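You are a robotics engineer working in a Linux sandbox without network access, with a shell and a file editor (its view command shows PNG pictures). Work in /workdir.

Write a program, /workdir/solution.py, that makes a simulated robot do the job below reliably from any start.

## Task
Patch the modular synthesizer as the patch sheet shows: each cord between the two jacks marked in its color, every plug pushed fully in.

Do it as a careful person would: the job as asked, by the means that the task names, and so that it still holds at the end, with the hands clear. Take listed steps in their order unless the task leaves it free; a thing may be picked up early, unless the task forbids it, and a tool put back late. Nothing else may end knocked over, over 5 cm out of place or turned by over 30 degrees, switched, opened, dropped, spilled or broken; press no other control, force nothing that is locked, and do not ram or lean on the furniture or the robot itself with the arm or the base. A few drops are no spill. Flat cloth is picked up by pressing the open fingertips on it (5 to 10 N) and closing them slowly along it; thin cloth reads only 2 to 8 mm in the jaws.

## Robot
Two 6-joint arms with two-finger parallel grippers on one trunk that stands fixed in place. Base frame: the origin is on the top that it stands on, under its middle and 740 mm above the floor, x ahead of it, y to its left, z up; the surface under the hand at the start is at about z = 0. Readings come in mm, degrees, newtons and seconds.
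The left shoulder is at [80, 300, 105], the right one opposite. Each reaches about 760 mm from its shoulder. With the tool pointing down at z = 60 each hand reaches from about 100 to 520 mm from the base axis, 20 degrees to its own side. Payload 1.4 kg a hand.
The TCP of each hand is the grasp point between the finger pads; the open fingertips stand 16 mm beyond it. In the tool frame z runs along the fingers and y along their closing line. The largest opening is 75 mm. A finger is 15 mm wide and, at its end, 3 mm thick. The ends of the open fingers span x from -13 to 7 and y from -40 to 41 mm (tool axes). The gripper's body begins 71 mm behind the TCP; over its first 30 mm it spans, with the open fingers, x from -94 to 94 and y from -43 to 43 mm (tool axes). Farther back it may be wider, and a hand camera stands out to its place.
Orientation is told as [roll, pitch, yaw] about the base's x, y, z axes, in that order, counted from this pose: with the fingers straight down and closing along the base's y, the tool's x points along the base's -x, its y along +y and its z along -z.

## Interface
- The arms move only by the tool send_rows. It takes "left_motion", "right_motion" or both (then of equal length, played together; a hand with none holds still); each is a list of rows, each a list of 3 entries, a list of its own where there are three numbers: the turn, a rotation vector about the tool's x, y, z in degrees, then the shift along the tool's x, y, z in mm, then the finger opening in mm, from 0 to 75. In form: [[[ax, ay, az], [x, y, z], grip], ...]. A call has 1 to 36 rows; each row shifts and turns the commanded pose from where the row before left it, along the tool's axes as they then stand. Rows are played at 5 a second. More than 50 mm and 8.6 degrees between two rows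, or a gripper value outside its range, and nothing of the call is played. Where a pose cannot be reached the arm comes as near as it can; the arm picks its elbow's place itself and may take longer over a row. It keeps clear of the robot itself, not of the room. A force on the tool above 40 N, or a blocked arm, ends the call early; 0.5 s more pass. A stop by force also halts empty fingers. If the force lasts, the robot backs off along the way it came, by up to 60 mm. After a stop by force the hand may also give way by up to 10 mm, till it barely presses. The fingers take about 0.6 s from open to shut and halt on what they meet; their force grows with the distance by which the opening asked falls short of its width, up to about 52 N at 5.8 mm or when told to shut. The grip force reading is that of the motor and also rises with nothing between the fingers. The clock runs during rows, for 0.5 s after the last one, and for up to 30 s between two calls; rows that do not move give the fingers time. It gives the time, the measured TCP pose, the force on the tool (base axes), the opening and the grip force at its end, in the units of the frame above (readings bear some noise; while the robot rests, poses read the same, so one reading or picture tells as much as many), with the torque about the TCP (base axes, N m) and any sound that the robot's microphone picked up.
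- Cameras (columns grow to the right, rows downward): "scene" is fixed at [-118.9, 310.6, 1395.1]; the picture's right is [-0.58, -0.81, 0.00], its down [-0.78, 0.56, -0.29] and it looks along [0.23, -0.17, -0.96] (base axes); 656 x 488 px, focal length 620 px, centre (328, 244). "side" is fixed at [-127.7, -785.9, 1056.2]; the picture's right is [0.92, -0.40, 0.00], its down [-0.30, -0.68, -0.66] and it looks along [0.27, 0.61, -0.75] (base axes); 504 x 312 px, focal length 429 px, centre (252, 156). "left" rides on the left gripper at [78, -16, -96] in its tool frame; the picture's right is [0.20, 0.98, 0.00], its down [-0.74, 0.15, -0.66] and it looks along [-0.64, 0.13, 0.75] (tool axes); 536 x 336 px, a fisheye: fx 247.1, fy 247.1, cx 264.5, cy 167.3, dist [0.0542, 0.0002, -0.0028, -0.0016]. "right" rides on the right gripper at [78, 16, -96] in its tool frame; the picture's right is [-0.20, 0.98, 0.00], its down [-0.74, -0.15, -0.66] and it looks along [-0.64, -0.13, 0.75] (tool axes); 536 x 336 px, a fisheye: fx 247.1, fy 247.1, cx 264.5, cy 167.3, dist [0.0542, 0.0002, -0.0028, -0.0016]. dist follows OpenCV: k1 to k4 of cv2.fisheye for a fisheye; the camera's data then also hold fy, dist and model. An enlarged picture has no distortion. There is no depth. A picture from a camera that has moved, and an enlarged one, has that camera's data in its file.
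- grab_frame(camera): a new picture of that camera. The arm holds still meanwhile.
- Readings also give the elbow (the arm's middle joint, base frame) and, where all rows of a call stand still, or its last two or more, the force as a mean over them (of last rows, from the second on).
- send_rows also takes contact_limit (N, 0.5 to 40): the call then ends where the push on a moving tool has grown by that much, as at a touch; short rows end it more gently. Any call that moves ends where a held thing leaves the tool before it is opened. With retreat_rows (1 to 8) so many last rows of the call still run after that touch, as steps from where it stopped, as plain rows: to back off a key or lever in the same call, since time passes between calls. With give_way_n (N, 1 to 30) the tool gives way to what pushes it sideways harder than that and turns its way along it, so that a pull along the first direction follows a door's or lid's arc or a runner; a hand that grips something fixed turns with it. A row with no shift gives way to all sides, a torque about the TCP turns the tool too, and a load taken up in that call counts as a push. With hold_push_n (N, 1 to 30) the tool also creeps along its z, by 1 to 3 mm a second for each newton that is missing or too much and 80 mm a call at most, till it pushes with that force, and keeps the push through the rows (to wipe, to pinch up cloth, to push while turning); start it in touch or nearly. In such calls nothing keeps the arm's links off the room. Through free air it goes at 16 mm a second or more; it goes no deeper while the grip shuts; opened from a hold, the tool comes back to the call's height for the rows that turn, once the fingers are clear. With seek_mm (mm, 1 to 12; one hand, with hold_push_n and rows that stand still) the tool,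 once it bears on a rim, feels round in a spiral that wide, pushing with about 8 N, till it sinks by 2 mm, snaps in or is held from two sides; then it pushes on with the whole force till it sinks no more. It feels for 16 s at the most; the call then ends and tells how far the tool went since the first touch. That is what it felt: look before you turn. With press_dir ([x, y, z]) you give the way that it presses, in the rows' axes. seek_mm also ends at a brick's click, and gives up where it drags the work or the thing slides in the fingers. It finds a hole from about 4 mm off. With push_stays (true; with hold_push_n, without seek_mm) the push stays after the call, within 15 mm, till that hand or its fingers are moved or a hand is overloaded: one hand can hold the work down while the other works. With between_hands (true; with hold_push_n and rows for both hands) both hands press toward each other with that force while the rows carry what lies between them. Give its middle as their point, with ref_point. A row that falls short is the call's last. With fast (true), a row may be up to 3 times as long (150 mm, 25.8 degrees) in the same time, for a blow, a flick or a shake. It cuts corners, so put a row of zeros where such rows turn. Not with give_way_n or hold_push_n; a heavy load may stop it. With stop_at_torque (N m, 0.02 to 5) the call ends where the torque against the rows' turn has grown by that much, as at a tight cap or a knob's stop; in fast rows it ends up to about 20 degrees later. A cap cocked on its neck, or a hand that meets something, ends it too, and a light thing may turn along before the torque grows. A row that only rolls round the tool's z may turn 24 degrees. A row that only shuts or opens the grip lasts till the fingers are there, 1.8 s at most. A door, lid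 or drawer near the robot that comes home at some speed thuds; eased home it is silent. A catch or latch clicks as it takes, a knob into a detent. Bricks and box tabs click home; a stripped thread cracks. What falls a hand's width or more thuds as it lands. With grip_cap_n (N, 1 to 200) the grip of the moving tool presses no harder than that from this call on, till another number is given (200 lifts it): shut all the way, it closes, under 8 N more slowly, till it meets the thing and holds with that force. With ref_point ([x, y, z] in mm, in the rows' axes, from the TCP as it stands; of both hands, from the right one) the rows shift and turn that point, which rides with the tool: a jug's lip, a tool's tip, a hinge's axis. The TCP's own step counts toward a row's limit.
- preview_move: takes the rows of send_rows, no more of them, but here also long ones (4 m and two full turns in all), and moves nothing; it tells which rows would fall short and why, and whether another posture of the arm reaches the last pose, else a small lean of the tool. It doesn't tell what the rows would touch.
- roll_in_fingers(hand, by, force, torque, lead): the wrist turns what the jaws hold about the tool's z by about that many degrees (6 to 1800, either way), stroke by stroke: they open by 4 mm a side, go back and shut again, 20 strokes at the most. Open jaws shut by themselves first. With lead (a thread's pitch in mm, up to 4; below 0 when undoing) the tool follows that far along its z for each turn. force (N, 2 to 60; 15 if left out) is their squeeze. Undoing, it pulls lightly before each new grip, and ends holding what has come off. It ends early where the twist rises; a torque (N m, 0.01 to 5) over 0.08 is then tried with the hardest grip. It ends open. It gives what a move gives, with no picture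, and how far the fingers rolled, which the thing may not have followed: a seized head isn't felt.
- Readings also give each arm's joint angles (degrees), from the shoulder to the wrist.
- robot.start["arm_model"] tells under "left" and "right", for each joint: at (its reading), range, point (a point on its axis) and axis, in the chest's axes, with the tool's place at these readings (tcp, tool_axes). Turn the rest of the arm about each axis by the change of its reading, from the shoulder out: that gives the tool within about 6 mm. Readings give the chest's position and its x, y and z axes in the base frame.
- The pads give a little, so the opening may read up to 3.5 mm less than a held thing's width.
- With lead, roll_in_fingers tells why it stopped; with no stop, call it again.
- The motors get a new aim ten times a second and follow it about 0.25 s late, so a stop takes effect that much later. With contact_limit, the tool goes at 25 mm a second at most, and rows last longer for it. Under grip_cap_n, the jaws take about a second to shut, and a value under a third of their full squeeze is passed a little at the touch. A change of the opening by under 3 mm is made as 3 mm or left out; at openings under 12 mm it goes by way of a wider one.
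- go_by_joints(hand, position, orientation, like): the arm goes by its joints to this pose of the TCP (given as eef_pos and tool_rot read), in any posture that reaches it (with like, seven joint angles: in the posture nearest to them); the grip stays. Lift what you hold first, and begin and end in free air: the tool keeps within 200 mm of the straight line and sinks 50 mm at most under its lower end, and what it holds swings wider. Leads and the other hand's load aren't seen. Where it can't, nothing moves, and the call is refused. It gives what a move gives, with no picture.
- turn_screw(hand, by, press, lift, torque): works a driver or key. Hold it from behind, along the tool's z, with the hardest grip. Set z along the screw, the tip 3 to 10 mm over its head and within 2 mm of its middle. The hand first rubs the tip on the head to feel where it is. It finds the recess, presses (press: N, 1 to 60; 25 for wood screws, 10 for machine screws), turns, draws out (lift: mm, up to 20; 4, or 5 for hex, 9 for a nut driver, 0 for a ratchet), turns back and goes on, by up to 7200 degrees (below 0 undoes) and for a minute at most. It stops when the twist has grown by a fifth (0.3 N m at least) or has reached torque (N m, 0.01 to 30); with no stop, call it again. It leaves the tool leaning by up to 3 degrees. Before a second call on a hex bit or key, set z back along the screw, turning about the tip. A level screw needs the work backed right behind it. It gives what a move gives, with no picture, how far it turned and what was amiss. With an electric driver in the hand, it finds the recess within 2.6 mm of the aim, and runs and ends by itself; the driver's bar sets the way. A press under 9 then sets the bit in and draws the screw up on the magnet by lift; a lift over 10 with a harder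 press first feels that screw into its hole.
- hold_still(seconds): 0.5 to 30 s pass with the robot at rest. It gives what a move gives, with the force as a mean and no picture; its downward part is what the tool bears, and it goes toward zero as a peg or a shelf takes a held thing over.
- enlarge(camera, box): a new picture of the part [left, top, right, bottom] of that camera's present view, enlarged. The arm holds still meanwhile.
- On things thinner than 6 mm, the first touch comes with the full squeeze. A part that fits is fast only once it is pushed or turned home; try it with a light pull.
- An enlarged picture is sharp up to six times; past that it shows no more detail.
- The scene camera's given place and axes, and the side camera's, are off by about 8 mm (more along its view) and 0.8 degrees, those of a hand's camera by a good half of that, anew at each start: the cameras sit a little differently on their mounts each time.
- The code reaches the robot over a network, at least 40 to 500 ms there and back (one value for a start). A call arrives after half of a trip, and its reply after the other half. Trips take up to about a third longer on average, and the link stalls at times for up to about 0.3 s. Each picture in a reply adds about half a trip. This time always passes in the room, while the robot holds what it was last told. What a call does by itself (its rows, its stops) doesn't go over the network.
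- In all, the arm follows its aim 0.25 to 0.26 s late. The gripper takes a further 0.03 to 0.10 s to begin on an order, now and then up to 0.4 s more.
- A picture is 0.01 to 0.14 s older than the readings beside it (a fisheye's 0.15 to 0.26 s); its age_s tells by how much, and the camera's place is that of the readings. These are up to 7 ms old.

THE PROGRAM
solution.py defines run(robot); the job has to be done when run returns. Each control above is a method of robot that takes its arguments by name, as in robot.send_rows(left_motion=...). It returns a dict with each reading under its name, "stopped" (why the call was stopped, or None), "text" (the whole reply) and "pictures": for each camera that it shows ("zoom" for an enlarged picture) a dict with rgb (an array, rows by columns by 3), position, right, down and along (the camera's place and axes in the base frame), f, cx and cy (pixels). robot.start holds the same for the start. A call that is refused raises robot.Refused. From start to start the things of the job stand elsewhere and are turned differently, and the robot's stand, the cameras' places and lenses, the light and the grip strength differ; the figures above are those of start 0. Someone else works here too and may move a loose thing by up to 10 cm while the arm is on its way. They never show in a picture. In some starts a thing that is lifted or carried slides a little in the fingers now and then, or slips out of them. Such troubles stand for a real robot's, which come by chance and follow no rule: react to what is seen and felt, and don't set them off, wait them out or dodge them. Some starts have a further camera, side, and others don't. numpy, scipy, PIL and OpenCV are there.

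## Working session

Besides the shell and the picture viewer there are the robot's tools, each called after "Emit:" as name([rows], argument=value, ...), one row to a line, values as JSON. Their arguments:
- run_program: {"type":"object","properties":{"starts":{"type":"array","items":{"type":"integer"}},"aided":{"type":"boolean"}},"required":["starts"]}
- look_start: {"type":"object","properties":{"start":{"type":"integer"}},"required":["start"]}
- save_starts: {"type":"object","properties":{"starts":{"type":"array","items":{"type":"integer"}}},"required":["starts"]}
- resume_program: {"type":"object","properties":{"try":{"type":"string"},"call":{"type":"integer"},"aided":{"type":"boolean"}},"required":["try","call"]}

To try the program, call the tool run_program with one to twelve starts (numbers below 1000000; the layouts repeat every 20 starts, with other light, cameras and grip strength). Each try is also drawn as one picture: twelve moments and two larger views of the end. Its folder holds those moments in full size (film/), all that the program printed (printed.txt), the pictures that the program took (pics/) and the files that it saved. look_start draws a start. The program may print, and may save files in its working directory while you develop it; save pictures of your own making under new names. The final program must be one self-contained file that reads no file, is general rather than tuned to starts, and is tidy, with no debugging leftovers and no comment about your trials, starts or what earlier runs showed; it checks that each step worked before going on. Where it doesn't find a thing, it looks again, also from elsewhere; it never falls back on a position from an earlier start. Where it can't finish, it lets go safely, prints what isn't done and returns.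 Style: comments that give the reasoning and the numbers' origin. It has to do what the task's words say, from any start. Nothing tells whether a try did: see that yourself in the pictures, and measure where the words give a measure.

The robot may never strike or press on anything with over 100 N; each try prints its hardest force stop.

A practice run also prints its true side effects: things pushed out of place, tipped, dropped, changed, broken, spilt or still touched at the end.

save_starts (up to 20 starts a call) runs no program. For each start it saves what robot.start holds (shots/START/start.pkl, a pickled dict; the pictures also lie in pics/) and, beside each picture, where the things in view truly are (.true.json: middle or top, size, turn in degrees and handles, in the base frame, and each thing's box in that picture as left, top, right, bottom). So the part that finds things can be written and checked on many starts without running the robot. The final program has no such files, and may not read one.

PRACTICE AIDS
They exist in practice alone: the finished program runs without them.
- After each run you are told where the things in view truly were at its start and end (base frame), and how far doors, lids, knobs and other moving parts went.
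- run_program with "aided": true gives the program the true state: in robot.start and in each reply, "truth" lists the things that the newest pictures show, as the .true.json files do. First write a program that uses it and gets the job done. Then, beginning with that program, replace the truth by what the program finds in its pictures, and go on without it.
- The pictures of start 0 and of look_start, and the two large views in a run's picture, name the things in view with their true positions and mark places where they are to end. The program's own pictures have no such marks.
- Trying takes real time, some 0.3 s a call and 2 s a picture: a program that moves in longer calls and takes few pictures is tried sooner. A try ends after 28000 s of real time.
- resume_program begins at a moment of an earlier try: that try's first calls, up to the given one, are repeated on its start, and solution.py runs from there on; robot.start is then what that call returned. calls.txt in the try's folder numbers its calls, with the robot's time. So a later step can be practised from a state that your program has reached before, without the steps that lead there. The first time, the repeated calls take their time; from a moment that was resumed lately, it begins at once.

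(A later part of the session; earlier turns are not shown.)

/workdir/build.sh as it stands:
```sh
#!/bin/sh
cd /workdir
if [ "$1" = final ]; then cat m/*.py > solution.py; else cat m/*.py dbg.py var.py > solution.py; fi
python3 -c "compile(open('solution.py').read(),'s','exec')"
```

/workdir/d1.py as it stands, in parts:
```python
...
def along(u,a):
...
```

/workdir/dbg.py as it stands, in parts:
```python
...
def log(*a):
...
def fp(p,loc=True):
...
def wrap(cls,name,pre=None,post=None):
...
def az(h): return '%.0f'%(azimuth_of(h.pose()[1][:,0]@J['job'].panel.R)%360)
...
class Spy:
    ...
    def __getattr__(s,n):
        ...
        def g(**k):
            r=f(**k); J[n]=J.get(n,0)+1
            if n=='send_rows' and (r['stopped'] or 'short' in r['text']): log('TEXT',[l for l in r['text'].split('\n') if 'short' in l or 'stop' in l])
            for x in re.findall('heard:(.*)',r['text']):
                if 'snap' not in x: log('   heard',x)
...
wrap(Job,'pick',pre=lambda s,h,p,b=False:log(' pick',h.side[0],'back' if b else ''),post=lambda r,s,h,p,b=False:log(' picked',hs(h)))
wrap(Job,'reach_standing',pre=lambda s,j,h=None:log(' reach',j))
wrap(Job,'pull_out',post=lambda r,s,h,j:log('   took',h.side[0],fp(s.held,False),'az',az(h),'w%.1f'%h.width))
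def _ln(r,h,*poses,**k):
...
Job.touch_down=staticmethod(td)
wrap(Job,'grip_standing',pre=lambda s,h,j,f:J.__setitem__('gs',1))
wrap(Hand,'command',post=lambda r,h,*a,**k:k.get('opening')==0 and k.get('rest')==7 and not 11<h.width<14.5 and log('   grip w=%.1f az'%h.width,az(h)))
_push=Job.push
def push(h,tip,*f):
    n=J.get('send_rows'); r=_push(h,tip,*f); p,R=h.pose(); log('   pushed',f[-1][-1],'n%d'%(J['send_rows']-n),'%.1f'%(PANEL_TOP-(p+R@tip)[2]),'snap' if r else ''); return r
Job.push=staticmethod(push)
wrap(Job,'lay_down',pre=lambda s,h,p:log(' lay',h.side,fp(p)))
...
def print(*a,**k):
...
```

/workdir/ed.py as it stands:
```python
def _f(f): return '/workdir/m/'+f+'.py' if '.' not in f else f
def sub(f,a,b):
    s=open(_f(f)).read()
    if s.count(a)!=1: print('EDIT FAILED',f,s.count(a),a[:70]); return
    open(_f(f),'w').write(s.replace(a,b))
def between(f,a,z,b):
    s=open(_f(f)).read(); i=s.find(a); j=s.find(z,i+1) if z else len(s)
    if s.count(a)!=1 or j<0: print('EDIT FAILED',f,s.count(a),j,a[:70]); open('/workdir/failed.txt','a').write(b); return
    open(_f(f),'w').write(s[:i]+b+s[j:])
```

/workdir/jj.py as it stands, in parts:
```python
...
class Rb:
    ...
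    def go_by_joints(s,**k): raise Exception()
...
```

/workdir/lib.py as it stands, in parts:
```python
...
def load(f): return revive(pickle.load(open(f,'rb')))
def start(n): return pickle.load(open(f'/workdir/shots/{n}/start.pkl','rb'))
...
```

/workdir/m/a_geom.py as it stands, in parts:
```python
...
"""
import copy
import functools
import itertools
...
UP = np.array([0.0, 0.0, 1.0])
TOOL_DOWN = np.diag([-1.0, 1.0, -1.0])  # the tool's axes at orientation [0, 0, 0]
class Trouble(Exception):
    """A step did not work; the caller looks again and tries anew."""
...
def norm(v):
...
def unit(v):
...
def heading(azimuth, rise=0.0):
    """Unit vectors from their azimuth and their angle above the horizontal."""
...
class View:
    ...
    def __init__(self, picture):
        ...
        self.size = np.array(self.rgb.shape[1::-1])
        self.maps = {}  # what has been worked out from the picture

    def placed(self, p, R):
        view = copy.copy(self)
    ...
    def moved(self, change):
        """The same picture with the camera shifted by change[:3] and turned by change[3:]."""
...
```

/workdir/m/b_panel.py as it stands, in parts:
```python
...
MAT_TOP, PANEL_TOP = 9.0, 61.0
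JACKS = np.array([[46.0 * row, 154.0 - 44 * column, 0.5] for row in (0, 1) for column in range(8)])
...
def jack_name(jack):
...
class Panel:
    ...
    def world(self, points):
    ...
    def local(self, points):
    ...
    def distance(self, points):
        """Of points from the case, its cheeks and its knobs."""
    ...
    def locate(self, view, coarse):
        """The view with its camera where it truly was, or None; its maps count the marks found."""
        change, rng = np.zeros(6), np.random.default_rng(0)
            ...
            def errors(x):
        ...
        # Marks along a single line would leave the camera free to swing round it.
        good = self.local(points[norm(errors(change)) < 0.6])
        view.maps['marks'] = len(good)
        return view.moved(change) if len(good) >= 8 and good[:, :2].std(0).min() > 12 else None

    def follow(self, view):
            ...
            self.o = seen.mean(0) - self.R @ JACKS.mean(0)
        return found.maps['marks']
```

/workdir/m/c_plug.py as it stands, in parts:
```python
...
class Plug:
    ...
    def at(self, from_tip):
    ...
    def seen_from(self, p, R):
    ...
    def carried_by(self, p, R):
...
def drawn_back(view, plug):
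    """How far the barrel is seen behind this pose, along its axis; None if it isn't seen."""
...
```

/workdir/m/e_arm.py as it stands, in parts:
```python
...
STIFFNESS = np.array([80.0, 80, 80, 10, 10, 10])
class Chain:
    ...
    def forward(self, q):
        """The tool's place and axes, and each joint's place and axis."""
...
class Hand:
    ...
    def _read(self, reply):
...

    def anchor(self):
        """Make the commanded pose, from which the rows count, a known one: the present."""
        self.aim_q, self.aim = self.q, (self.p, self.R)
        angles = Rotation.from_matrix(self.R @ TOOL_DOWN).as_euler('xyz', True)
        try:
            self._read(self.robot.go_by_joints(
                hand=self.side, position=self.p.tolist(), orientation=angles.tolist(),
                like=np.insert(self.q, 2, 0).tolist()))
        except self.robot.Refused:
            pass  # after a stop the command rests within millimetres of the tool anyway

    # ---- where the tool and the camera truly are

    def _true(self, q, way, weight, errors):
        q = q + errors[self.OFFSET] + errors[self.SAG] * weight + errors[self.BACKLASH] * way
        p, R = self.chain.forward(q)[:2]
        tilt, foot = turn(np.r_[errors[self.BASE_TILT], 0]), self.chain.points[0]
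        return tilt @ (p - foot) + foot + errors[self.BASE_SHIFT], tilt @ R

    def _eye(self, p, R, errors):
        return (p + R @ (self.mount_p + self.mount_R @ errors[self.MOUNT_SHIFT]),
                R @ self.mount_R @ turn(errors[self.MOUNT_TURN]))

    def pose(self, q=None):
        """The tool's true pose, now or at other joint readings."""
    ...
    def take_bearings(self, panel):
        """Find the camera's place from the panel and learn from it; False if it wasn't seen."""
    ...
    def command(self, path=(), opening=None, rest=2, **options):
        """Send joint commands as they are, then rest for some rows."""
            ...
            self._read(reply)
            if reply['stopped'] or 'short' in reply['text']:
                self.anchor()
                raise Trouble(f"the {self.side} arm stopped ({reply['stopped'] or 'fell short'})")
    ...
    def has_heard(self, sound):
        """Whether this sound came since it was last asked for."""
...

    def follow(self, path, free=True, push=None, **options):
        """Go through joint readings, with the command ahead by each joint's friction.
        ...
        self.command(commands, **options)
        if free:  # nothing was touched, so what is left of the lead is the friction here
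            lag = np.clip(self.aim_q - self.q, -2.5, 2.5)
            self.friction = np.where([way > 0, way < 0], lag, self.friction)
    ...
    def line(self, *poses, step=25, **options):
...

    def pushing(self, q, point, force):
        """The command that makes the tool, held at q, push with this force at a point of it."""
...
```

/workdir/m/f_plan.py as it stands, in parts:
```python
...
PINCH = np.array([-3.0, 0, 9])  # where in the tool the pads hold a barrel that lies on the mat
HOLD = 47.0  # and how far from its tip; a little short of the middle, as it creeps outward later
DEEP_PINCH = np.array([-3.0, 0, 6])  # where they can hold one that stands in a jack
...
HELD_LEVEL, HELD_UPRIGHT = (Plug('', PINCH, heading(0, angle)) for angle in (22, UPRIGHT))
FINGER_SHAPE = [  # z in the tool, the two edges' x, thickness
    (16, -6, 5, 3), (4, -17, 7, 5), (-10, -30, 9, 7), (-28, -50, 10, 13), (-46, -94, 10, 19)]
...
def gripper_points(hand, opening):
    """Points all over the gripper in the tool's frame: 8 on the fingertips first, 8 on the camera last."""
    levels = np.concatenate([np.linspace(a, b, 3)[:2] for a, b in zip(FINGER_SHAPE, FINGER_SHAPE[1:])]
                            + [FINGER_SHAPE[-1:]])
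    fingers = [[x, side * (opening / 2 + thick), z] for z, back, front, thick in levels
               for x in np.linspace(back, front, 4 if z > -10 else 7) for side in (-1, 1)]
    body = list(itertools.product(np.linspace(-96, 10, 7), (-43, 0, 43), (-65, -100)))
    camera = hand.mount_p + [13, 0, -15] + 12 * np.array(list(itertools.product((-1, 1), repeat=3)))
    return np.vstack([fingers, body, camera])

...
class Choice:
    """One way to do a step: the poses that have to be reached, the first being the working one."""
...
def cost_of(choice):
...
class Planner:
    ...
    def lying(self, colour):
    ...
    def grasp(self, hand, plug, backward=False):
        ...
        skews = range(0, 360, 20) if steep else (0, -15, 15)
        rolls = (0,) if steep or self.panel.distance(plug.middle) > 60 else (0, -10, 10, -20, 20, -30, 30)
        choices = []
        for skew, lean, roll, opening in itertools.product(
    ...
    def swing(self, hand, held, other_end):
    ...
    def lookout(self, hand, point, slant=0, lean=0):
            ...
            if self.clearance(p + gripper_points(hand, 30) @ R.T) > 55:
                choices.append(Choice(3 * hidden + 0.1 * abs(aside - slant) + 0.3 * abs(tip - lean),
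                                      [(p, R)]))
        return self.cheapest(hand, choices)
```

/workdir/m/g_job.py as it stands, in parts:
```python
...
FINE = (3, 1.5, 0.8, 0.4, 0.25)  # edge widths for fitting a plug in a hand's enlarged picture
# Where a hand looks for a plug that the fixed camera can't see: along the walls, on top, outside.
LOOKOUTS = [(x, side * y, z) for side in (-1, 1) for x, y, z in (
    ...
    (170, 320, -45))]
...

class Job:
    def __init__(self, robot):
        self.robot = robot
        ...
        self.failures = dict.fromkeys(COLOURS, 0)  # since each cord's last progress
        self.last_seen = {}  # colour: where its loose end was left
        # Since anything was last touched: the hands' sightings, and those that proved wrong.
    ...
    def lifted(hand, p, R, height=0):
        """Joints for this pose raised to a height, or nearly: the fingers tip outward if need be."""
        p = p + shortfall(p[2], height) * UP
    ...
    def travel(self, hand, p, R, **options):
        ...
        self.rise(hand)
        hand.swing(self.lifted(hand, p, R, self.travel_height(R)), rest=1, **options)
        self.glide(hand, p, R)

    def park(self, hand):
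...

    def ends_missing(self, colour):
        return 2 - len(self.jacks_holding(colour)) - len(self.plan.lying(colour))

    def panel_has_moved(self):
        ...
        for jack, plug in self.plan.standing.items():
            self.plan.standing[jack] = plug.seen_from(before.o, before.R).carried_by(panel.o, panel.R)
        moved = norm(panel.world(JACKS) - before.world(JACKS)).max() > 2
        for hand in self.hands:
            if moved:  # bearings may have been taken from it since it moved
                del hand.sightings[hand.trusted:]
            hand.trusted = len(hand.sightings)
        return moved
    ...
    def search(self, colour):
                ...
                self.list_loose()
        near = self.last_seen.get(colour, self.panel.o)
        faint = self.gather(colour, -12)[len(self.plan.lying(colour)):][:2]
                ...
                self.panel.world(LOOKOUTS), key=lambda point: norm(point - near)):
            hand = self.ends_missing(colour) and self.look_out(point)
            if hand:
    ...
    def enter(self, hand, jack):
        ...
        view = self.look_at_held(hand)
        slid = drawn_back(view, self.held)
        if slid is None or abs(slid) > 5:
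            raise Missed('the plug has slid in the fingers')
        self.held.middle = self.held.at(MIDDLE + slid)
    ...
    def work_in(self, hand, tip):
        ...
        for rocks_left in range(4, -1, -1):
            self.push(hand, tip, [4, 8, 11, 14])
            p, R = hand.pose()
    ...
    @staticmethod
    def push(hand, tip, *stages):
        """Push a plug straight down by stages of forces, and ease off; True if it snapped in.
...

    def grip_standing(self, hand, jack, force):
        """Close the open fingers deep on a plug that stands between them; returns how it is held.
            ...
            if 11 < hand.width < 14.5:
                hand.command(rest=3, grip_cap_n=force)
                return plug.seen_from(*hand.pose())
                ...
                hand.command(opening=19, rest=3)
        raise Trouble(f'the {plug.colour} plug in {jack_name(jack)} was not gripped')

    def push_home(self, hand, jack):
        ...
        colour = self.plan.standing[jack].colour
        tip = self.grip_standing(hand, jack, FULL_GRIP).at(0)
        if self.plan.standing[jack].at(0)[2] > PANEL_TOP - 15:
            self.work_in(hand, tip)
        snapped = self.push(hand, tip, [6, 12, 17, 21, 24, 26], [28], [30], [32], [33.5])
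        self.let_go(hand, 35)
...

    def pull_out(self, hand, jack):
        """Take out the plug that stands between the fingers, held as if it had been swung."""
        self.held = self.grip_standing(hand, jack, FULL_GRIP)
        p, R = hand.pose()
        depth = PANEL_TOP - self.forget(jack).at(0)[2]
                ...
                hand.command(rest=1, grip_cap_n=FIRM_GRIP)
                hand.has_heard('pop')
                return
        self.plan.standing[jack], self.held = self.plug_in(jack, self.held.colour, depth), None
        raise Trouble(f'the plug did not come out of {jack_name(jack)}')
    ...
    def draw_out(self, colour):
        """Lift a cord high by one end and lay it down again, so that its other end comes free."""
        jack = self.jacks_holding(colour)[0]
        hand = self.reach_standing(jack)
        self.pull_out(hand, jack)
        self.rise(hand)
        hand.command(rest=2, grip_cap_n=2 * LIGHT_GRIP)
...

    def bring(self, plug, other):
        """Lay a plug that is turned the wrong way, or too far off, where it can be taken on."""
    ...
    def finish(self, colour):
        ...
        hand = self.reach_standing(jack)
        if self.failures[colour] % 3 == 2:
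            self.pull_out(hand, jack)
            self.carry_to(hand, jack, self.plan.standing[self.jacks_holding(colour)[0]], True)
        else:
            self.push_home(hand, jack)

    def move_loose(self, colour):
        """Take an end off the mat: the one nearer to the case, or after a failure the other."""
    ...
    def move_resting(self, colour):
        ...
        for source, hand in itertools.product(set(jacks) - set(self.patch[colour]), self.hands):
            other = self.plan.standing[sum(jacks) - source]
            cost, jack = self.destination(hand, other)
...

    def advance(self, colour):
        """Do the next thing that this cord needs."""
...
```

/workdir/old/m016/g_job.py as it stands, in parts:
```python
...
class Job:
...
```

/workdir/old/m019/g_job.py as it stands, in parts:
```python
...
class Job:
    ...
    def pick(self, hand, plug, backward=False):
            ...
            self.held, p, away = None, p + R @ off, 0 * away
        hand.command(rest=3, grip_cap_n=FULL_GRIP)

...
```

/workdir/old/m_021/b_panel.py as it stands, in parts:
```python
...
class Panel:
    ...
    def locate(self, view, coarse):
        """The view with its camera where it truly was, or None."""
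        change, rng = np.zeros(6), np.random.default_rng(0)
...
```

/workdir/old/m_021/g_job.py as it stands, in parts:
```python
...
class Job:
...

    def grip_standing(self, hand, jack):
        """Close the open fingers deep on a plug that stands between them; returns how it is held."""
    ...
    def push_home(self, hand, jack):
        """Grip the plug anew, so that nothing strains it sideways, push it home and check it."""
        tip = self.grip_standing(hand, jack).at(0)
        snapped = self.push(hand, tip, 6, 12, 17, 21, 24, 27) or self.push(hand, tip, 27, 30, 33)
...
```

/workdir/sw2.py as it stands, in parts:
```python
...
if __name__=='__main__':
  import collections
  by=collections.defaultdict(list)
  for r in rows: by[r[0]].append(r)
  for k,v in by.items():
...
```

```bash
cd /workdir && cp -r m m_026 && cat > e1.py <<'EOF'
from ed import *
# --- geometry / panel
sub('a_geom',"import copy\n","import collections\nimport copy\n")
sub('a_geom',"""        self.maps = {}  # what has been worked out from the picture
""","""        self.maps = {}  # what has been worked out from the picture
        self.marks = 0  # of the panel, by which the camera's place was found
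""")
sub('b_panel','''"""The view with its camera where it truly was, or None; its maps count the marks found."""''','''"""The view with its camera where it truly was, or None."""''')
sub('b_panel',"""        good = self.local(points[norm(errors(change)) < 0.6])
        view.maps['marks'] = len(good)
        return view.moved(change) if len(good) >= 8 and good[:, :2].std(0).min() > 12 else None
""","""        good, found = self.local(points[norm(errors(change)) < 0.6]), view.moved(change)
        found.marks = len(good)
        return found if len(good) >= 8 and good[:, :2].std(0).min() > 12 else None
""")
sub('b_panel',"found.maps['marks']","found.marks")
# --- arm
between('e_arm',"    def anchor(self):","    # ---- where the tool",'''    def anchor(self):
        """Make the commanded pose, from which the rows count, a known one: the present."""
        self.aim_q, self.aim = self.q, (self.p, self.R)
        angles = Rotation.from_matrix(self.R @ TOOL_DOWN).as_euler('xyz', True)
        try:
            self._read(self.robot.go_by_joints(
                hand=self.side, position=self.p.tolist(), orientation=angles.tolist(),
                like=np.insert(self.q, 2, 0).tolist()))
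            self.anchored = True
        except self.robot.Refused:  # as where a joint has been pushed past the end of its range
            self.anchored = False

    def back_out(self):
        """Lift the hand and turn its fingers down, row by row, until it can be anchored again."""
        for _ in range(10):
            if not self.anchored:
                spin = np.cross(self.R[:, 2], -UP) @ self.R
                row = [(8 * spin / max(norm(spin), 0.14)).tolist(), (25 * UP @ self.R).tolist(),
                       self.opening]
                self._read(self.robot.send_rows(**{f'{self.side}_motion': [row]}))
                self.anchor()

''')
sub('e_arm',"""            if reply['stopped'] or 'short' in reply['text']:
""","""            if reply['stopped'] or re.search('short|commanded pose', reply['text']):
""")
sub('e_arm',"""    def follow(self, path, free=True""",'''    def is_held_back(self):
        """Whether a joint lags more than friction explains: by about 3 N at the fingers."""
        return (np.abs(self.aim_q - self.q) > [3.5, 3.5, 3.5, 4, 4, 4]).any()

    def follow(self, path, free=True''')
sub('e_arm',"""        if free:  # nothing was touched, so what is left of the lead is the friction here
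""","""        if free and not self.is_held_back():  # what is left of the lead is the friction here
""")
between('e_arm',"    def pushing(self",None,'''    def pushing(self, q, point, force, twist=(0, 0, 0)):
        """The command that makes the tool, held at q, push and twist (N m) at a point of it."""
        p, R, points, axes = self.chain.forward(q)
        torque = np.cross(axes, p + R @ point - points) @ force / 1000 + axes @ twist
        return q + np.degrees(torque / STIFFNESS)


''')
# --- plan
sub('f_plan',"HOLD = 47.0","HOLD = 49.0")
sub('f_plan','''"""Points all over the gripper in the tool's frame: 8 on the fingertips first, 8 on the camera last."""
    levels = np.concatenate([np.linspace(a, b, 3)[:2] for a, b in zip(FINGER_SHAPE, FINGER_SHAPE[1:])]
                            + [FINGER_SHAPE[-1:]])
''','''"""Points all over the gripper, in the tool: first 8 on the fingertips, last 8 on the camera."""
    shape = np.array(FINGER_SHAPE)
    levels = np.insert(shape.astype(float), range(1, len(shape)), (shape[:-1] + shape[1:]) / 2, 0)
''')
sub('f_plan',"""    camera = hand.mount_p + [13, 0, -15] + 12 * np.array(list(itertools.product((-1, 1), repeat=3)))
""","""    camera = hand.mount_p + [13, 0, -15] + list(itertools.product((-12, 12), repeat=3))
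""")
sub('f_plan',"""        rolls = (0,) if steep or self.panel.distance(plug.middle) > 60 else (0, -10, 10, -20, 20, -30, 30)
""","""        near_wall = not steep and self.panel.distance(plug.middle) <= 60
        rolls = (0, -10, 10, -20, 20, -30, 30) if near_wall else (0,)
""")
sub('f_plan',"""                choices.append(Choice(3 * hidden + 0.1 * abs(aside - slant) + 0.3 * abs(tip - lean),
                                      [(p, R)]))
""","""                cost = 3 * hidden + 0.1 * abs(aside - slant) + 0.3 * abs(tip - lean)
                choices.append(Choice(cost, [(p, R)]))
""")
# --- job
G='g_job'
sub(G,'''class Job:
''','''class Snagged(Trouble):
    """A cord held the hand back while it carried a plug."""


class Job:
''')
sub(G,"""# Where a hand looks for""","""# A plug snaps home at 27 to 33 N, and the robot stops at 40 N, its own friction included. So the
# push grows by stages: the forces, and a twist (N m) that goes round the plug in case it sticks.
HOME_PUSH = [([6, 12, 17, 21, 24, 26], 0), ([27] * 9, 0.2), ([30], 0), ([30] * 9, 0.35), ([32], 0),
             ([33.5], 0)]
# Where a hand looks for""")
sub(G,"""        self.last_seen = {}""","""        self.misgrips = collections.Counter()  # of a colour's plug in a jack
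        self.last_seen = {}""")
sub(G,'''"""Joints for this pose raised to a height, or nearly: the fingers tip outward if need be."""''','''"""Joints for this pose raised to a height, or nearly; the fingers may tip outward."""''')
sub(G,"""        hand.swing(self.lifted(hand, p, R, self.travel_height(R)), rest=1, **options)
        self.glide(hand, p, R)
""",'''        start, goal = hand.q, self.lifted(hand, p, R, self.travel_height(R))
        # With a plug it goes by stages, since a taut cord would drag the synthesizer along.
        stages = 1 if self.held is None else int(norm(hand.pose(goal)[0] - hand.pose()[0]) / 80) + 1
        for q in np.linspace(start, goal, stages + 1)[1:]:
            hand.swing(q, rest=1, **options)
            if self.held is not None and hand.is_held_back():
                hand.swing(start, free=False)
                raise Snagged('a cord holds the hand back')
        self.glide(hand, p, R)
''')
sub(G,"""        return 2 - len(self.jacks_holding(colour)) - len(self.plan.lying(colour))
""",'''        """How many of a cord's ends are neither in a jack nor seen beyond doubt."""
        return 2 - len(self.jacks_holding(colour)) - sum(map(self.is_sure, self.plan.lying(colour)))
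''')
sub(G,"""    def ends_missing(self""","""    def is_sure(self, plug):
        return plug.score > 3 and not any(map(plug.is_like, self.mistaken))

    def ends_missing(self""")
sub(G,"""            self.plan.standing[jack] = plug.seen_from(before.o, before.R).carried_by(panel.o, panel.R)
""","""            on_panel = plug.seen_from(before.o, before.R)
            self.plan.standing[jack] = on_panel.carried_by(panel.o, panel.R)
""")
between(G,"""        near = self.last_seen.get(colour, self.panel.o)""","""            hand = self.ends_missing(colour) and""","""        near, lying = self.last_seen.get(colour, self.panel.o), self.plan.lying(colour)
        lookouts = sorted(self.panel.world(LOOKOUTS), key=lambda point: norm(point - near))
        doubtful = [plug.middle for plug in lying if not self.is_sure(plug)]
        faint = [plug.middle for plug in self.gather(colour, -12)[len(lying):][:2]]
        for point in doubtful + lookouts[:3] + faint + lookouts[3:]:
""")
sub(G,"""        slid = drawn_back(view, self.held)
        if slid is None or abs(slid) > 5:
""","""        slid = drawn_back(view, self.held) or 0  # in the shade or behind its cord it may not show
        if abs(slid) > 5:
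""")
sub(G,"self.push(hand, tip, [4, 8, 11, 14])","self.push(hand, tip, [([4, 8, 11, 14], 0)])")
between(G,"    def push(hand, tip, *stages):","    def grip_standing(",'''    def push(hand, tip, stages):
        """Push a plug straight down by stages, and ease off; True if it snapped in.

        A command that merely lies below the plug would bend the soft wrist and jam the shaft,
        so each joint is given the very torque of a vertical push.
        """
        hand.has_heard('snap')
        for forces, twist in stages:
            twists = twist * heading(45 * np.arange(len(forces)))
            twists[-1] = 0
            try:
                hand.command([hand.pushing(hand.q, tip, -force * UP, twist)
                              for force, twist in zip(forces, twists)])
            except Trouble:  # the plug's jump into the jack can trip the arm's force stop
                return hand.has_heard('snap')
            # After the last row, that stop takes the command back without telling.
            if forces[-1] > max(20, 2 * norm(hand.force)):
                hand.anchor()
            snapped = hand.has_heard('snap')
            if snapped:
                hand.command([hand.pushing(hand.q, tip, -20 * UP)])
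                break
        hand.command(np.linspace(hand.aim_q, hand.q, 4)[1:])
        return snapped

    def reach_standing(self, jack, failures, hand=None):
        """Bring a hand's open fingers to both sides of a standing plug; returns the hand.

        After a failure it comes from another side, as a cord may hang where a finger went.
        """
        liked = (0, 60, -60, 30, -30)[failures % 5]
        choice, hand = min(((self.plan.insertion(h, HELD_UPRIGHT, jack, 28, liked), h)
                            for h in ([hand] if hand else self.hands)), key=lambda c: cost_of(c[0]))
        if choice is None:
            raise Trouble(f'{jack_name(jack)} is out of reach')
        R = choice.poses[0][1]
        p, ahead = self.plan.standing[jack].middle - R @ DEEP_PINCH, unit(R[:, 0] * [1, 1, 0])
        # Coming down in front of the plug, the fingers brush its cord back and don't pinch it.
        self.travel(hand, p + 14 * ahead + 40 * UP, R, opening=28)
        if not hand.take_bearings(self.panel) and self.panel_has_moved():
            raise Trouble('the synthesizer has moved')
        self.standing_proud(hand, jack)
        hand.line((self.plan.standing[jack].middle - R @ DEEP_PINCH + 14 * ahead + 8 * UP, R),
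                  step=12)
        return hand

''')
sub(G,"def grip_standing(self, hand, jack, force):","def grip_standing(self, hand, jack):")
sub(G,"hand.command(rest=3, grip_cap_n=force)","hand.command(rest=3, grip_cap_n=FULL_GRIP)")
sub(G,"""        raise Trouble(f'the {plug.colour} plug in {jack_name(jack)} was not gripped')""","""        self.misgrips[plug.colour, jack] += 1
        raise Trouble(f'the {plug.colour} plug in {jack_name(jack)} was not gripped')""")
sub(G,"self.grip_standing(hand, jack, FULL_GRIP).at(0)","self.grip_standing(hand, jack).at(0)")
sub(G,"[6, 12, 17, 21, 24, 26], [28], [30], [32], [33.5])","HOME_PUSH)")
sub(G,'''    def pull_out(self, hand, jack):
        """Take out the plug that stands between the fingers, held as if it had been swung."""
        self.held = self.grip_standing(hand, jack, FULL_GRIP)
''','''    def pull_out(self, jack, hand=None):
        """Take a plug out of its jack, held as if it had been swung; returns the hand."""
        hand = self.reach_standing(jack, self.misgrips[self.plan.standing[jack].colour, jack], hand)
        self.held = self.grip_standing(hand, jack)
''')
sub(G,"""                hand.has_heard('pop')
                return
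""","""                hand.has_heard('pop')
                return hand
""")
sub(G,"""        jack = self.jacks_holding(colour)[0]
        hand = self.reach_standing(jack)
        self.pull_out(hand, jack)
""","""        hand = self.pull_out(self.jacks_holding(colour)[0])
""")
sub(G,"""    def bring(self, plug, other):""",'''    def replug(self, source, jack, hand=None):
        """Take one of a cord's two standing plugs out of a jack and into another, or the same."""
        colour = self.plan.standing[source].colour
        hand = self.pull_out(source, hand)
        try:
            self.carry_to(hand, jack, self.plan.standing[self.jacks_holding(colour)[0]], True)
        except Snagged:  # a cord that is caught between the fingers comes free when they open
            self.misgrips[colour, source] += 1
            self.enter(hand, source)
            self.let_go(hand, 35)
            raise

    def bring(self, plug, other):''')
between(G,"""        hand = self.reach_standing(jack)
        if self.failures""","    def move_loose(","""        if self.failures[colour] % 3 == 2:
            self.replug(jack, jack)
        else:
            self.push_home(self.reach_standing(jack, self.failures[colour]), jack)

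""")
between(G,"""            other = self.plan.standing[sum(jacks) - source]""","    def advance(","""            cost, jack = self.destination(hand, self.plan.standing[sum(jacks) - source])
            cost += cost_of(self.plan.insertion(hand, HELD_UPRIGHT, source, 28))
            # The end that lags behind goes first, as it lets the other one reach farther.
            cost -= 0.1 * norm(JACKS[self.open_jacks(colour)] - JACKS[source]).min()
            ways.append((cost, hand, source, jack))
        cost, hand, source, jack = min(ways, key=lambda way: way[0])
        if cost == np.inf:
            raise Trouble(f'a jack of the {colour} cord cannot be reached')
        self.replug(source, jack, hand)

""")
sub(G,"""        for hand in self.hands:
            try:
                if self.held is not None and""","""        for hand in self.hands:
            try:
                hand.back_out()
                if self.held is not None and""")
# --- debug wrappers
D='dbg.py'
sub(D,"pre=lambda s,j,h=None:log(' reach',j)","pre=lambda s,j,f,h=None:log(' reach',j)")
sub(D,"post=lambda r,s,h,j:log('   took',h.side[0],fp(s.held,False),'az',az(h),'w%.1f'%h.width))","post=lambda h,s,*a:log('   took',h.side[0],fp(s.held,False),'az',az(h),'w%.1f'%h.width))")
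sub(D,"wrap(Job,'grip_standing',pre=lambda s,h,j,f:J.__setitem__('gs',1))\n","")
between(D,"def push(h,tip,*f):","Job.push=","""def push(h,tip,f):
    n=J.get('send_rows'); J['F']=[]; r=_push(h,tip,f); p,R=h.pose(); log('   pushed',f[-1][0][-1],'n%d'%(J['send_rows']-n),'%.1f'%(PANEL_TOP-(p+R@tip)[2]),'snap' if r else '',*(['F'+','.join(J['F'])] if len(f)>1 else [])); return r
wrap(Hand,'command',post=lambda r,h,*a,**k:J.setdefault('F',[]).append('%.0f'%norm(h.force)))
wrap(Hand,'is_held_back',post=lambda r,h:np.abs(h.aim_q-h.q).max()>2.5 and log('   LAG' if r else '   lag','held' if J['job'].held else '',h.aim_q-h.q))
wrap(Hand,'anchor',post=lambda r,h:h.anchored or log('   ANCHOR REFUSED',h.q))
wrap(Job,'travel',pre=lambda *a,**k:None)
""")
sub(D,"wrap(Job,'travel',pre=lambda *a,**k:None)\n","")
sub(D,"(r['stopped'] or 'short' in r['text']): log('TEXT',[l for l in r['text'].split('\\n') if 'short' in l or 'stop' in l])","(r['stopped'] or re.search('short|command|back',r['text'])): log('TEXT',[l for l in r['text'].split('\\n') if re.search('short|command|back|stop',l)])")
EOF
python3 e1.py; ./build.sh; awk 'length>100{print FILENAME": "FNR}' m/*.py; cat runs/026_start515/printed.txt | tail -5; grep -c . runs/026_start515/calls.txt; python3 - <<'EOF'
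import pickle,glob,numpy as np
st=pickle.load(open(sorted(glob.glob('/workdir/shots/*/start.pkl'))[0],'rb')); print(st['text'][:1500])
EOF
```

```text
1471
time: 0.0
left_eef_pos: [397.0, 294.4, 114.4]
left_tool_rot: [-0.5, 0.7, 0.1]
left_contact_force: [0.0, -0.6, -0.4]
left_torque: [0.01, 0.03, 0.0]
left_gripper_width: 74.9
left_grasp_force: 0.0
left_joint angles: [0.6, 25.0, 0.0, 76.4, 79.2, 89.5, 0.7]
left_elbow: [191.9, 299.1, 344.0]
right_eef_pos: [397.8, -294.8, 122.2]
right_tool_rot: [0.6, 1.3, -0.3]
right_contact_force: [-0.8, -0.2, 0.4]
right_torque: [0.01, 0.01, 0.01]
right_gripper_width: 74.9
right_grasp_force: 0.2
right_joint angles: [0.5, 26.0, 0.0, 73.5, 81.8, 89.4, 0.8]
right_elbow: [195.9, -299.1, 341.9]
chest position: [-0.0, 0.0, 105.0]
chest axes: [[1.0, 0.0, 0.0], [0.0, 1.0, 0.0], [0.0, 0.0, 1.0]]
```

```bash
cd /workdir && grep -l "left_eef_pos" runs/0*/printed.txt 2>/dev/null | head -3; f=$(grep -l "left_eef_pos" runs/0*/printed.txt | head -1); head -40 $f | cut -c1-250; grep -h "command" runs/0*/printed.txt | sed 's/[0-9.]\+/N/g' | cut -c1-200 | sort | uniq -c | sort -rn | head
```

```text
runs/002_start3/printed.txt
runs/017_start22/printed.txt
[{'name': 'red patch cord', 'centre': [384.0, -195.0, 12.0], 'corners': [[453.0, -174.0, 11.0], [290.0, -175.0, 16.0], [290.0, -215.0, 16.0], [453.0, -224.0, 11.0]], 'top_z': 16.0}, {'name': 'red patch plug', 'centre': [256.0, -175.0, 16.0], 'size': 
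4.36 times; it has an f, cx and cy of its own
{'position': array([  96.7,    7.3, 1089.7]), 'right': array([ 0.626 , -0.7799,  0.    ]), 'down': array([-0.7661, -0.6149, -0.1874]), 'along': array([ 0.1461,  0.1173, -0.9823]), 'f': 2231.9, 'cx': -730.8, 'cy': -78.4, 'age_s': 0.042, 'rgb': (488, 6
3.59 times; it has an f, cx and cy of its own
{'position': array([762.2, 566.4, 854.2]), 'right': array([-0.5929,  0.8053,  0.    ]), 'down': array([ 0.616 ,  0.4535, -0.6441]), 'along': array([-0.5187, -0.3819, -0.7649]), 'f': 1287.7, 'cx': 850.9, 'cy': 408.8, 'age_s': 0.034, 'rgb': (312, 504, 
3.28 times; it has an f, cx and cy of its own
{'position': array([  96.7,    7.3, 1089.7]), 'right': array([ 0.626 , -0.7799,  0.    ]), 'down': array([-0.7661, -0.6149, -0.1874]), 'along': array([ 0.1461,  0.1173, -0.9823]), 'f': 1680.1, 'cx': 278.8, 'cy': 299.8, 'age_s': 0.03, 'rgb': (488, 656
6.02 times; it has an f, cx and cy of its own
{'position': array([  96.7,    7.3, 1089.7]), 'right': array([ 0.626 , -0.7799,  0.    ]), 'down': array([-0.7661, -0.6149, -0.1874]), 'along': array([ 0.1461,  0.1173, -0.9823]), 'f': 3086.0, 'cx': -358.8, 'cy': -210.9, 'age_s': 0.042, 'rgb': (488, 
6.00 times; it has an f, cx and cy of its own
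{'position': array([762.2, 566.4, 854.2]), 'right': array([-0.5929,  0.8053,  0.    ]), 'down': array([ 0.616 ,  0.4535, -0.6441]), 'along': array([-0.5187, -0.3819, -0.7649]), 'f': 2154.5, 'cx': 744.0, 'cy': 276.0, 'age_s': 0.024, 'rgb': (312, 504, 
2.73 times; it has an f, cx and cy of its own
{'position': array([  96.7,    7.3, 1089.7]), 'right': array([ 0.626 , -0.7799,  0.    ]), 'down': array([-0.7661, -0.6149, -0.1874]), 'along': array([ 0.1461,  0.1173, -0.9823]), 'f': 1400.1, 'cx': -8.2, 'cy': 666.9, 'age_s': 0.054, 'rgb': (488, 656
time: 3.8
left_eef_pos: [213.8, 511.6, 122.3]
left_tool_rot: [-0.1, 1.0, 0.8]
left_contact_force: [0.3, 0.1, -0.7]
left_torque: [0.01, 0.02, -0.01]
left_gripper_width: 74.9
left_grasp_force: 0.0
left_joint angles: [-46.6, 4.6, 0.0, 100.6, 75.5, 90.6, -45.8]
left_elbow: [88.1, 330.0, 368.0]
right_eef_pos: [298.8, -295.0, 127.3]
right_tool_rot: [0.5, 1.6, -0.2]
right_contact_force: [2.9, -0.6, 1.6]
right_torque: [-0.01, -0.03, -0.02]
right_gripper_width: 74.9
right_grasp_force: 0.0
right_joint angles: [0.7, 3.8, 0.0, 100.4, 77.4, 89.5, 0.9]
right_elbow: [98.0, -299.9, 368.0]
right joints allow a turn about the tool's z of: [120.0, -120.0]
chest position: [0.1, -0.2, 104.9]
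chest axes: [[1.0, 0.0, 0.0], [0.0, 1.0, 0.0], [0.0, 0.0, 1.0]] dict_keys(['stopped', 'text', 'time', 'left_eef_pos', 'left_tool_rot', 'left_contact_force', 'left_torque', 'left_gripper_width', 'left_grasp_force', 'left_joint angles', 'left_elbow', '
time: 4.9
left_eef_pos: [213.8, 511.6, 122.3]
left_tool_rot: [-0.1, 1.0, 0.8]
left_contact_force: [-0.1, 0.4, 1.0]
left_mean force: [-0.04, -0.28, -0.19]
left_torque: [-0.01, 0.01, 0.02]
left_gripper_width: 74.9
      2 Trying again: the left arm was stopped (stopped in row N (left hand): the held thing left the tool; the commanded pose is now the measured one)N
      1 touch t N p [ N -N   N] lag [  -N -N -N] [-N  N  N] f [-N  N  N] w N N q [N N N N N N] stopped in row N (right hand): the force on the tool changed by as much as was asked; the commanded pose now lies
      1 Trying again: the left arm was stopped (stopped in row N (left hand): the force on the tool passed its limit at N N (the readings are from after the stop); the commanded pose is now the measured one)N
```

```bash
cd /workdir && python3 - <<'EOF'
import numpy as np,types
def load(d):
    import glob; g={}; exec(''.join(open(f).read() for f in sorted(glob.glob(d+'/*.py'))),g); return g
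a,b=load('m_026'),load('m'); h=types.SimpleNamespace(mount_p=np.array([78.,-16,-96]))
print(np.abs(a['gripper_points'](h,28)-b['gripper_points'](h,28)).max())
EOF
python3 -m pyflakes solution.py 2>&1 | head; nproc
```

```text
0.0
python3.13: No module named pyflakes
2
```

Emit:
run_program(starts=[605,613,614,619,600,607])

```text
start 605: the program ran to its end; ended at 2166 s after 1293 calls; force stops 2, the hardest at 40 N; side effects: none; picture: runs/027_start605/film.png
truly, at the start (base frame, mm): red patch cord middle [375.0, -245.0, 12.0]; red patch plug middle [246.0, -229.0, 16.0], turned -88.0 degrees; red patch plug middle [248.0, -269.0, 16.0], turned -88.0 degrees; yellow patch cord middle [353.0, 325.0, 12.0]; yellow patch plug middle [225.0, 340.0, 16.0], turned -88.0 degrees; yellow patch plug middle [226.0, 300.0, 16.0], turned -88.0 degrees; blue patch cord middle [347.0, 485.0, 12.0]; blue patch plug middle [218.0, 500.0, 16.0], turned -88.0 degrees; blue patch plug middle [220.0, 460.0, 16.0], turned -88.0 degrees; green patch cord middle [350.0, 405.0, 12.0]; green patch plug middle [222.0, 420.0, 16.0], turned -88.0 degrees; green patch plug middle [223.0, 380.0, 16.0], turned -88.0 degrees; orange patch cord middle [378.0, -324.0, 12.0]; orange patch plug middle [249.0, -309.0, 16.0], turned -88.0 degrees; orange patch plug middle [251.0, -349.0, 16.0], turned -88.0 degrees; purple patch cord middle [372.0, -164.0, 12.0]
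truly, at the end (base frame, mm): red patch cord middle [295.0, 212.0, 94.0]; red patch plug middle [233.0, 229.0, 67.0], turned -35.0 degrees; red patch plug middle [283.0, 143.0, 67.0], turned -27.0 degrees; yellow patch cord middle [306.0, 95.0, 102.0]; yellow patch plug middle [287.0, 55.0, 67.0], turned -97.0 degrees; yellow patch plug middle [235.0, 185.0, 67.0], turned -58.0 degrees; blue patch cord middle [316.0, 50.0, 105.0]; blue patch plug middle [291.0, -33.0, 67.0], turned -66.0 degrees; blue patch plug middle [237.0, 141.0, 67.0], turned -103.0 degrees; green patch cord middle [261.0, -52.0, 96.0]; green patch plug middle [293.0, -77.0, 67.0], turned -98.0 degrees; green patch plug middle [241.0, 53.0, 67.0], turned -115.0 degrees; orange patch cord middle [311.0, 93.0, 104.0]; orange patch plug middle [243.0, 9.0, 67.0], turned -42.0 degrees; orange patch plug middle [285.0, 99.0, 67.0], turned -38.0 degrees; purple patch cord middle [302.0, 37.0, 121.0]

start 613: the program ran to its end; ended at 3334 s after 1971 calls; force stops 1, the hardest at 40 N; side effects: none; picture: runs/027_start613/film.png
truly, at the start (base frame, mm): red patch cord middle [371.0, -244.0, 12.0]; red patch plug middle [243.0, -227.0, 16.0], turned -89.0 degrees; red patch plug middle [244.0, -267.0, 16.0], turned -89.0 degrees; yellow patch cord middle [357.0, 326.0, 12.0]; yellow patch plug middle [228.0, 343.0, 16.0], turned -89.0 degrees; yellow patch plug middle [229.0, 303.0, 16.0], turned -89.0 degrees; blue patch cord middle [353.0, 486.0, 12.0]; blue patch plug middle [224.0, 503.0, 16.0], turned -89.0 degrees; blue patch plug middle [225.0, 463.0, 16.0], turned -89.0 degrees; green patch cord middle [355.0, 407.0, 12.0]; green patch plug middle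 [226.0, 423.0, 16.0], turned -89.0 degrees; green patch plug middle [227.0, 383.0, 16.0], turned -89.0 degrees; orange patch cord middle [373.0, -323.0, 12.0]; orange patch plug middle [245.0, -307.0, 16.0], turned -89.0 degrees; orange patch plug middle [246.0, -347.0, 16.0], turned -89.0 degrees; purple patch cord middle [369.0, -163.0, 12.0]
truly, at the end (base frame, mm): red patch cord middle [266.0, 166.0, 82.0]; red patch plug middle [237.0, 232.0, 67.0], turned -80.0 degrees; red patch plug middle [285.0, 146.0, 67.0], turned 39.0 degrees; yellow patch cord middle [285.0, 108.0, 103.0]; yellow patch plug middle [287.0, 57.0, 67.0], turned -126.0 degrees; yellow patch plug middle [238.0, 188.0, 67.0], turned -68.0 degrees; blue patch cord middle [243.0, 24.0, 97.0]; blue patch plug middle [290.0, -30.0, 67.0], turned -103.0 degrees; blue patch plug middle [239.0, 144.0, 67.0], turned -78.0 degrees; green patch cord middle [242.0, -45.0, 85.0]; green patch plug middle [291.0, -74.0, 67.0], turned -134.0 degrees; green patch plug middle [241.0, 56.0, 67.0], turned -112.0 degrees; orange patch cord middle [303.0, 105.0, 88.0]; orange patch plug middle [243.0, 13.0, 67.0], turned -41.0 degrees; orange patch plug middle [286.0, 102.0, 72.0], turned -75.0 degrees; purple patch cord middle [300.0, 36.0, 98.0]

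start 614: the program ran to its end; ended at 2084 s after 1275 calls; force stops 1, the hardest at 40 N; side effects: none; picture: runs/027_start614/film.png
truly, at the start (base frame, mm): red patch cord middle [375.0, -239.0, 12.0]; red patch plug middle [247.0, -221.0, 16.0], turned -89.0 degrees; red patch plug middle [247.0, -261.0, 16.0], turned -89.0 degrees; yellow patch cord middle [364.0, 331.0, 12.0]; yellow patch plug middle [236.0, 348.0, 16.0], turned -89.0 degrees; yellow patch plug middle [236.0, 308.0, 16.0], turned -89.0 degrees; blue patch cord middle [361.0, 491.0, 12.0]; blue patch plug middle [233.0, 508.0, 16.0], turned -89.0 degrees; blue patch plug middle [233.0, 468.0, 16.0], turned -89.0 degrees; green patch cord middle [363.0, 411.0, 12.0]; green patch plug middle [234.0, 428.0, 16.0], turned -89.0 degrees; green patch plug middle [235.0, 389.0, 16.0], turned -89.0 degrees; orange patch cord middle [377.0, -319.0, 12.0]; orange patch plug middle [248.0, -301.0, 16.0], turned -89.0 degrees; orange patch plug middle [249.0, -341.0, 16.0], turned -89.0 degrees; purple patch cord middle [374.0, -159.0, 12.0]
truly, at the end (base frame, mm): red patch cord middle [281.0, 250.0, 83.0]; red patch plug middle [242.0, 238.0, 67.0], turned -53.0 degrees; red patch plug middle [290.0, 151.0, 67.0], turned -38.0 degrees; yellow patch cord middle [286.0, 100.0, 105.0]; yellow patch plug middle [291.0, 63.0, 67.0], turned -133.0 degrees; yellow patch plug middle [243.0, 194.0, 67.0], turned -59.0 degrees; blue patch cord middle [318.0, 46.0, 100.0]; blue patch plug middle [293.0, -25.0, 67.0], turned -68.0 degrees; blue patch plug middle [244.0, 150.0, 67.0], turned -106.0 degrees; green patch cord middle [302.0, 6.0, 100.0]; green patch plug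 middle [294.0, -69.0, 67.0], turned -134.0 degrees; green patch plug middle [245.0, 62.0, 67.0], turned -72.0 degrees; orange patch cord middle [328.0, 42.0, 116.0]; orange patch plug middle [246.0, 18.0, 67.0], turned -82.0 degrees; orange patch plug middle [290.0, 106.0, 67.0], turned -90.0 degrees; purple patch cord middle [305.0, 45.0, 129.0]

start 619: the program ran to its end; ended at 2891 s after 1851 calls; force stops 0; side effects: none; picture: runs/027_start619/film.png
truly, at the start (base frame, mm): red patch cord middle [377.0, -191.0, 12.0]; red patch plug middle [249.0, -173.0, 16.0], turned -89.0 degrees; red patch plug middle [250.0, -213.0, 16.0], turned -89.0 degrees; yellow patch cord middle [366.0, 379.0, 12.0]; yellow patch plug middle [237.0, 397.0, 16.0], turned -89.0 degrees; yellow patch plug middle [238.0, 357.0, 16.0], turned -89.0 degrees; blue patch cord middle [363.0, 539.0, 12.0]; blue patch plug middle [234.0, 557.0, 16.0], turned -89.0 degrees; blue patch plug middle [235.0, 517.0, 16.0], turned -89.0 degrees; green patch cord middle [364.0, 460.0, 12.0]; green patch plug middle [236.0, 477.0, 16.0], turned -89.0 degrees; green patch plug middle [237.0, 437.0, 16.0], turned -89.0 degrees; orange patch cord middle [379.0, -270.0, 12.0]; orange patch plug middle [250.0, -253.0, 16.0], turned -89.0 degrees; orange patch plug middle [251.0, -293.0, 16.0], turned -89.0 degrees; purple patch cord middle [376.0, -111.0, 12.0]
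truly, at the end (base frame, mm): red patch cord middle [237.0, 252.0, 81.0]; red patch plug middle [245.0, 286.0, 67.0], turned -7.0 degrees; red patch plug middle [292.0, 199.0, 67.0], turned -33.0 degrees; yellow patch cord middle [283.0, 161.0, 92.0]; yellow patch plug middle [294.0, 111.0, 67.0], turned -112.0 degrees; yellow patch plug middle [246.0, 242.0, 67.0], turned -75.0 degrees; blue patch cord middle [317.0, 86.0, 91.0]; blue patch plug middle [296.0, 23.0, 67.0], turned -69.0 degrees; blue patch plug middle [246.0, 198.0, 67.0], turned -106.0 degrees; green patch cord middle [252.0, 7.0, 95.0]; green patch plug middle [297.0, -21.0, 67.0], turned -123.0 degrees; green patch plug middle [248.0, 110.0, 67.0], turned -85.0 degrees; orange patch cord middle [254.0, 178.0, 94.0]; orange patch plug middle [249.0, 67.0, 67.0], turned -23.0 degrees; orange patch plug middle [293.0, 155.0, 67.0], turned -43.0 degrees; purple patch cord middle [295.0, 105.0, 104.0]

start 600: the program ran to its end; ended at 2394 s after 1429 calls; force stops 0; side effects: none; picture: runs/027_start600/film.png
truly, at the start (base frame, mm): red patch cord middle [389.0, -239.0, 12.0]; red patch plug middle [259.0, -228.0, 16.0], turned -86.0 degrees; red patch plug middle [262.0, -268.0, 16.0], turned -86.0 degrees; yellow patch cord middle [348.0, 330.0, 12.0]; yellow patch plug middle [218.0, 341.0, 16.0], turned -86.0 degrees; yellow patch plug middle [221.0, 301.0, 16.0], turned -86.0 degrees; blue patch cord middle [336.0, 490.0, 12.0]; blue patch plug middle [207.0, 500.0, 16.0], turned -86.0 degrees; blue patch plug middle [210.0, 461.0, 16.0], turned -86.0 degrees; green patch cord middle [342.0, 410.0, 12.0]; green patch plug middle [213.0, 421.0, 16.0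], turned -86.0 degrees; green patch plug middle [215.0, 381.0, 16.0], turned -86.0 degrees; orange patch cord middle [394.0, -318.0, 12.0]; orange patch plug middle [265.0, -308.0, 16.0], turned -86.0 degrees; orange patch plug middle [268.0, -347.0, 16.0], turned -86.0 degrees; purple patch cord middle [383.0, -159.0, 12.0]
truly, at the end (base frame, mm): red patch cord middle [283.0, 245.0, 83.0]; red patch plug middle [231.0, 230.0, 67.0], turned -62.0 degrees; red patch plug middle [283.0, 146.0, 67.0], turned -36.0 degrees; yellow patch cord middle [295.0, 98.0, 107.0]; yellow patch plug middle [289.0, 58.0, 67.0], turned -95.0 degrees; yellow patch plug middle [234.0, 187.0, 67.0], turned -78.0 degrees; blue patch cord middle [325.0, 58.0, 117.0]; blue patch plug middle [296.0, -30.0, 67.0], turned -97.0 degrees; blue patch plug middle [237.0, 142.0, 67.0], turned -102.0 degrees; green patch cord middle [272.0, -29.0, 86.0]; green patch plug middle [299.0, -73.0, 67.0], turned -155.0 degrees; green patch plug middle [243.0, 55.0, 67.0], turned 149.0 degrees; orange patch cord middle [315.0, 96.0, 102.0]; orange patch plug middle [247.0, 11.0, 67.0], turned -77.0 degrees; orange patch plug middle [286.0, 102.0, 67.0], turned -77.0 degrees; purple patch cord middle [306.0, 37.0, 131.0]

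start 607: the program ran to its end; ended at 5496 s after 3456 calls; force stops 0; side effects: none; picture: runs/027_start607/film.png
truly, at the start (base frame, mm): red patch cord middle [375.0, -240.0, 12.0]; red patch plug middle [247.0, -221.0, 16.0], turned -90.0 degrees; red patch plug middle [247.0, -261.0, 16.0], turned -90.0 degrees; yellow patch cord middle [371.0, 330.0, 12.0]; yellow patch plug middle [243.0, 349.0, 16.0], turned -90.0 degrees; yellow patch plug middle [243.0, 309.0, 16.0], turned -90.0 degrees; blue patch cord middle [370.0, 490.0, 12.0]; blue patch plug middle [242.0, 509.0, 16.0], turned -90.0 degrees; blue patch plug middle [242.0, 469.0, 16.0], turned -90.0 degrees; green patch cord middle [371.0, 411.0, 12.0]; green patch plug middle [242.0, 429.0, 16.0], turned -90.0 degrees; green patch plug middle [243.0, 389.0, 16.0], turned -90.0 degrees; orange patch cord middle [376.0, -320.0, 12.0]; orange patch plug middle [247.0, -301.0, 16.0], turned -90.0 degrees; orange patch plug middle [248.0, -341.0, 16.0], turned -90.0 degrees; purple patch cord middle [375.0, -160.0, 12.0]
truly, at the end (base frame, mm): red patch cord middle [307.0, 248.0, 89.0]; red patch plug middle [247.0, 238.0, 67.0], turned -52.0 degrees; red patch plug middle [294.0, 150.0, 67.0], turned -32.0 degrees; yellow patch cord middle [256.0, 78.0, 97.0]; yellow patch plug middle [295.0, 62.0, 67.0], turned -133.0 degrees; yellow patch plug middle [248.0, 194.0, 67.0], turned 140.0 degrees; blue patch cord middle [326.0, 58.0, 98.0]; blue patch plug middle [295.0, -26.0, 67.0], turned -126.0 degrees; blue patch plug middle [248.0, 150.0, 67.0], turned -76.0 degrees; green patch cord middle [261.0, -27.0, 93.0]; green patch plug middle [249.0, 62.0,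 67.0], turned 78.0 degrees; green patch plug middle [296.0, -70.0, 67.0], turned 58.0 degrees; orange patch cord middle [331.0, 58.0, 101.0]; orange patch plug middle [249.0, 18.0, 67.0], turned -72.0 degrees; orange patch plug middle [294.0, 106.0, 67.0], turned -70.0 degrees; purple patch cord middle [308.0, 48.0, 124.0]
```

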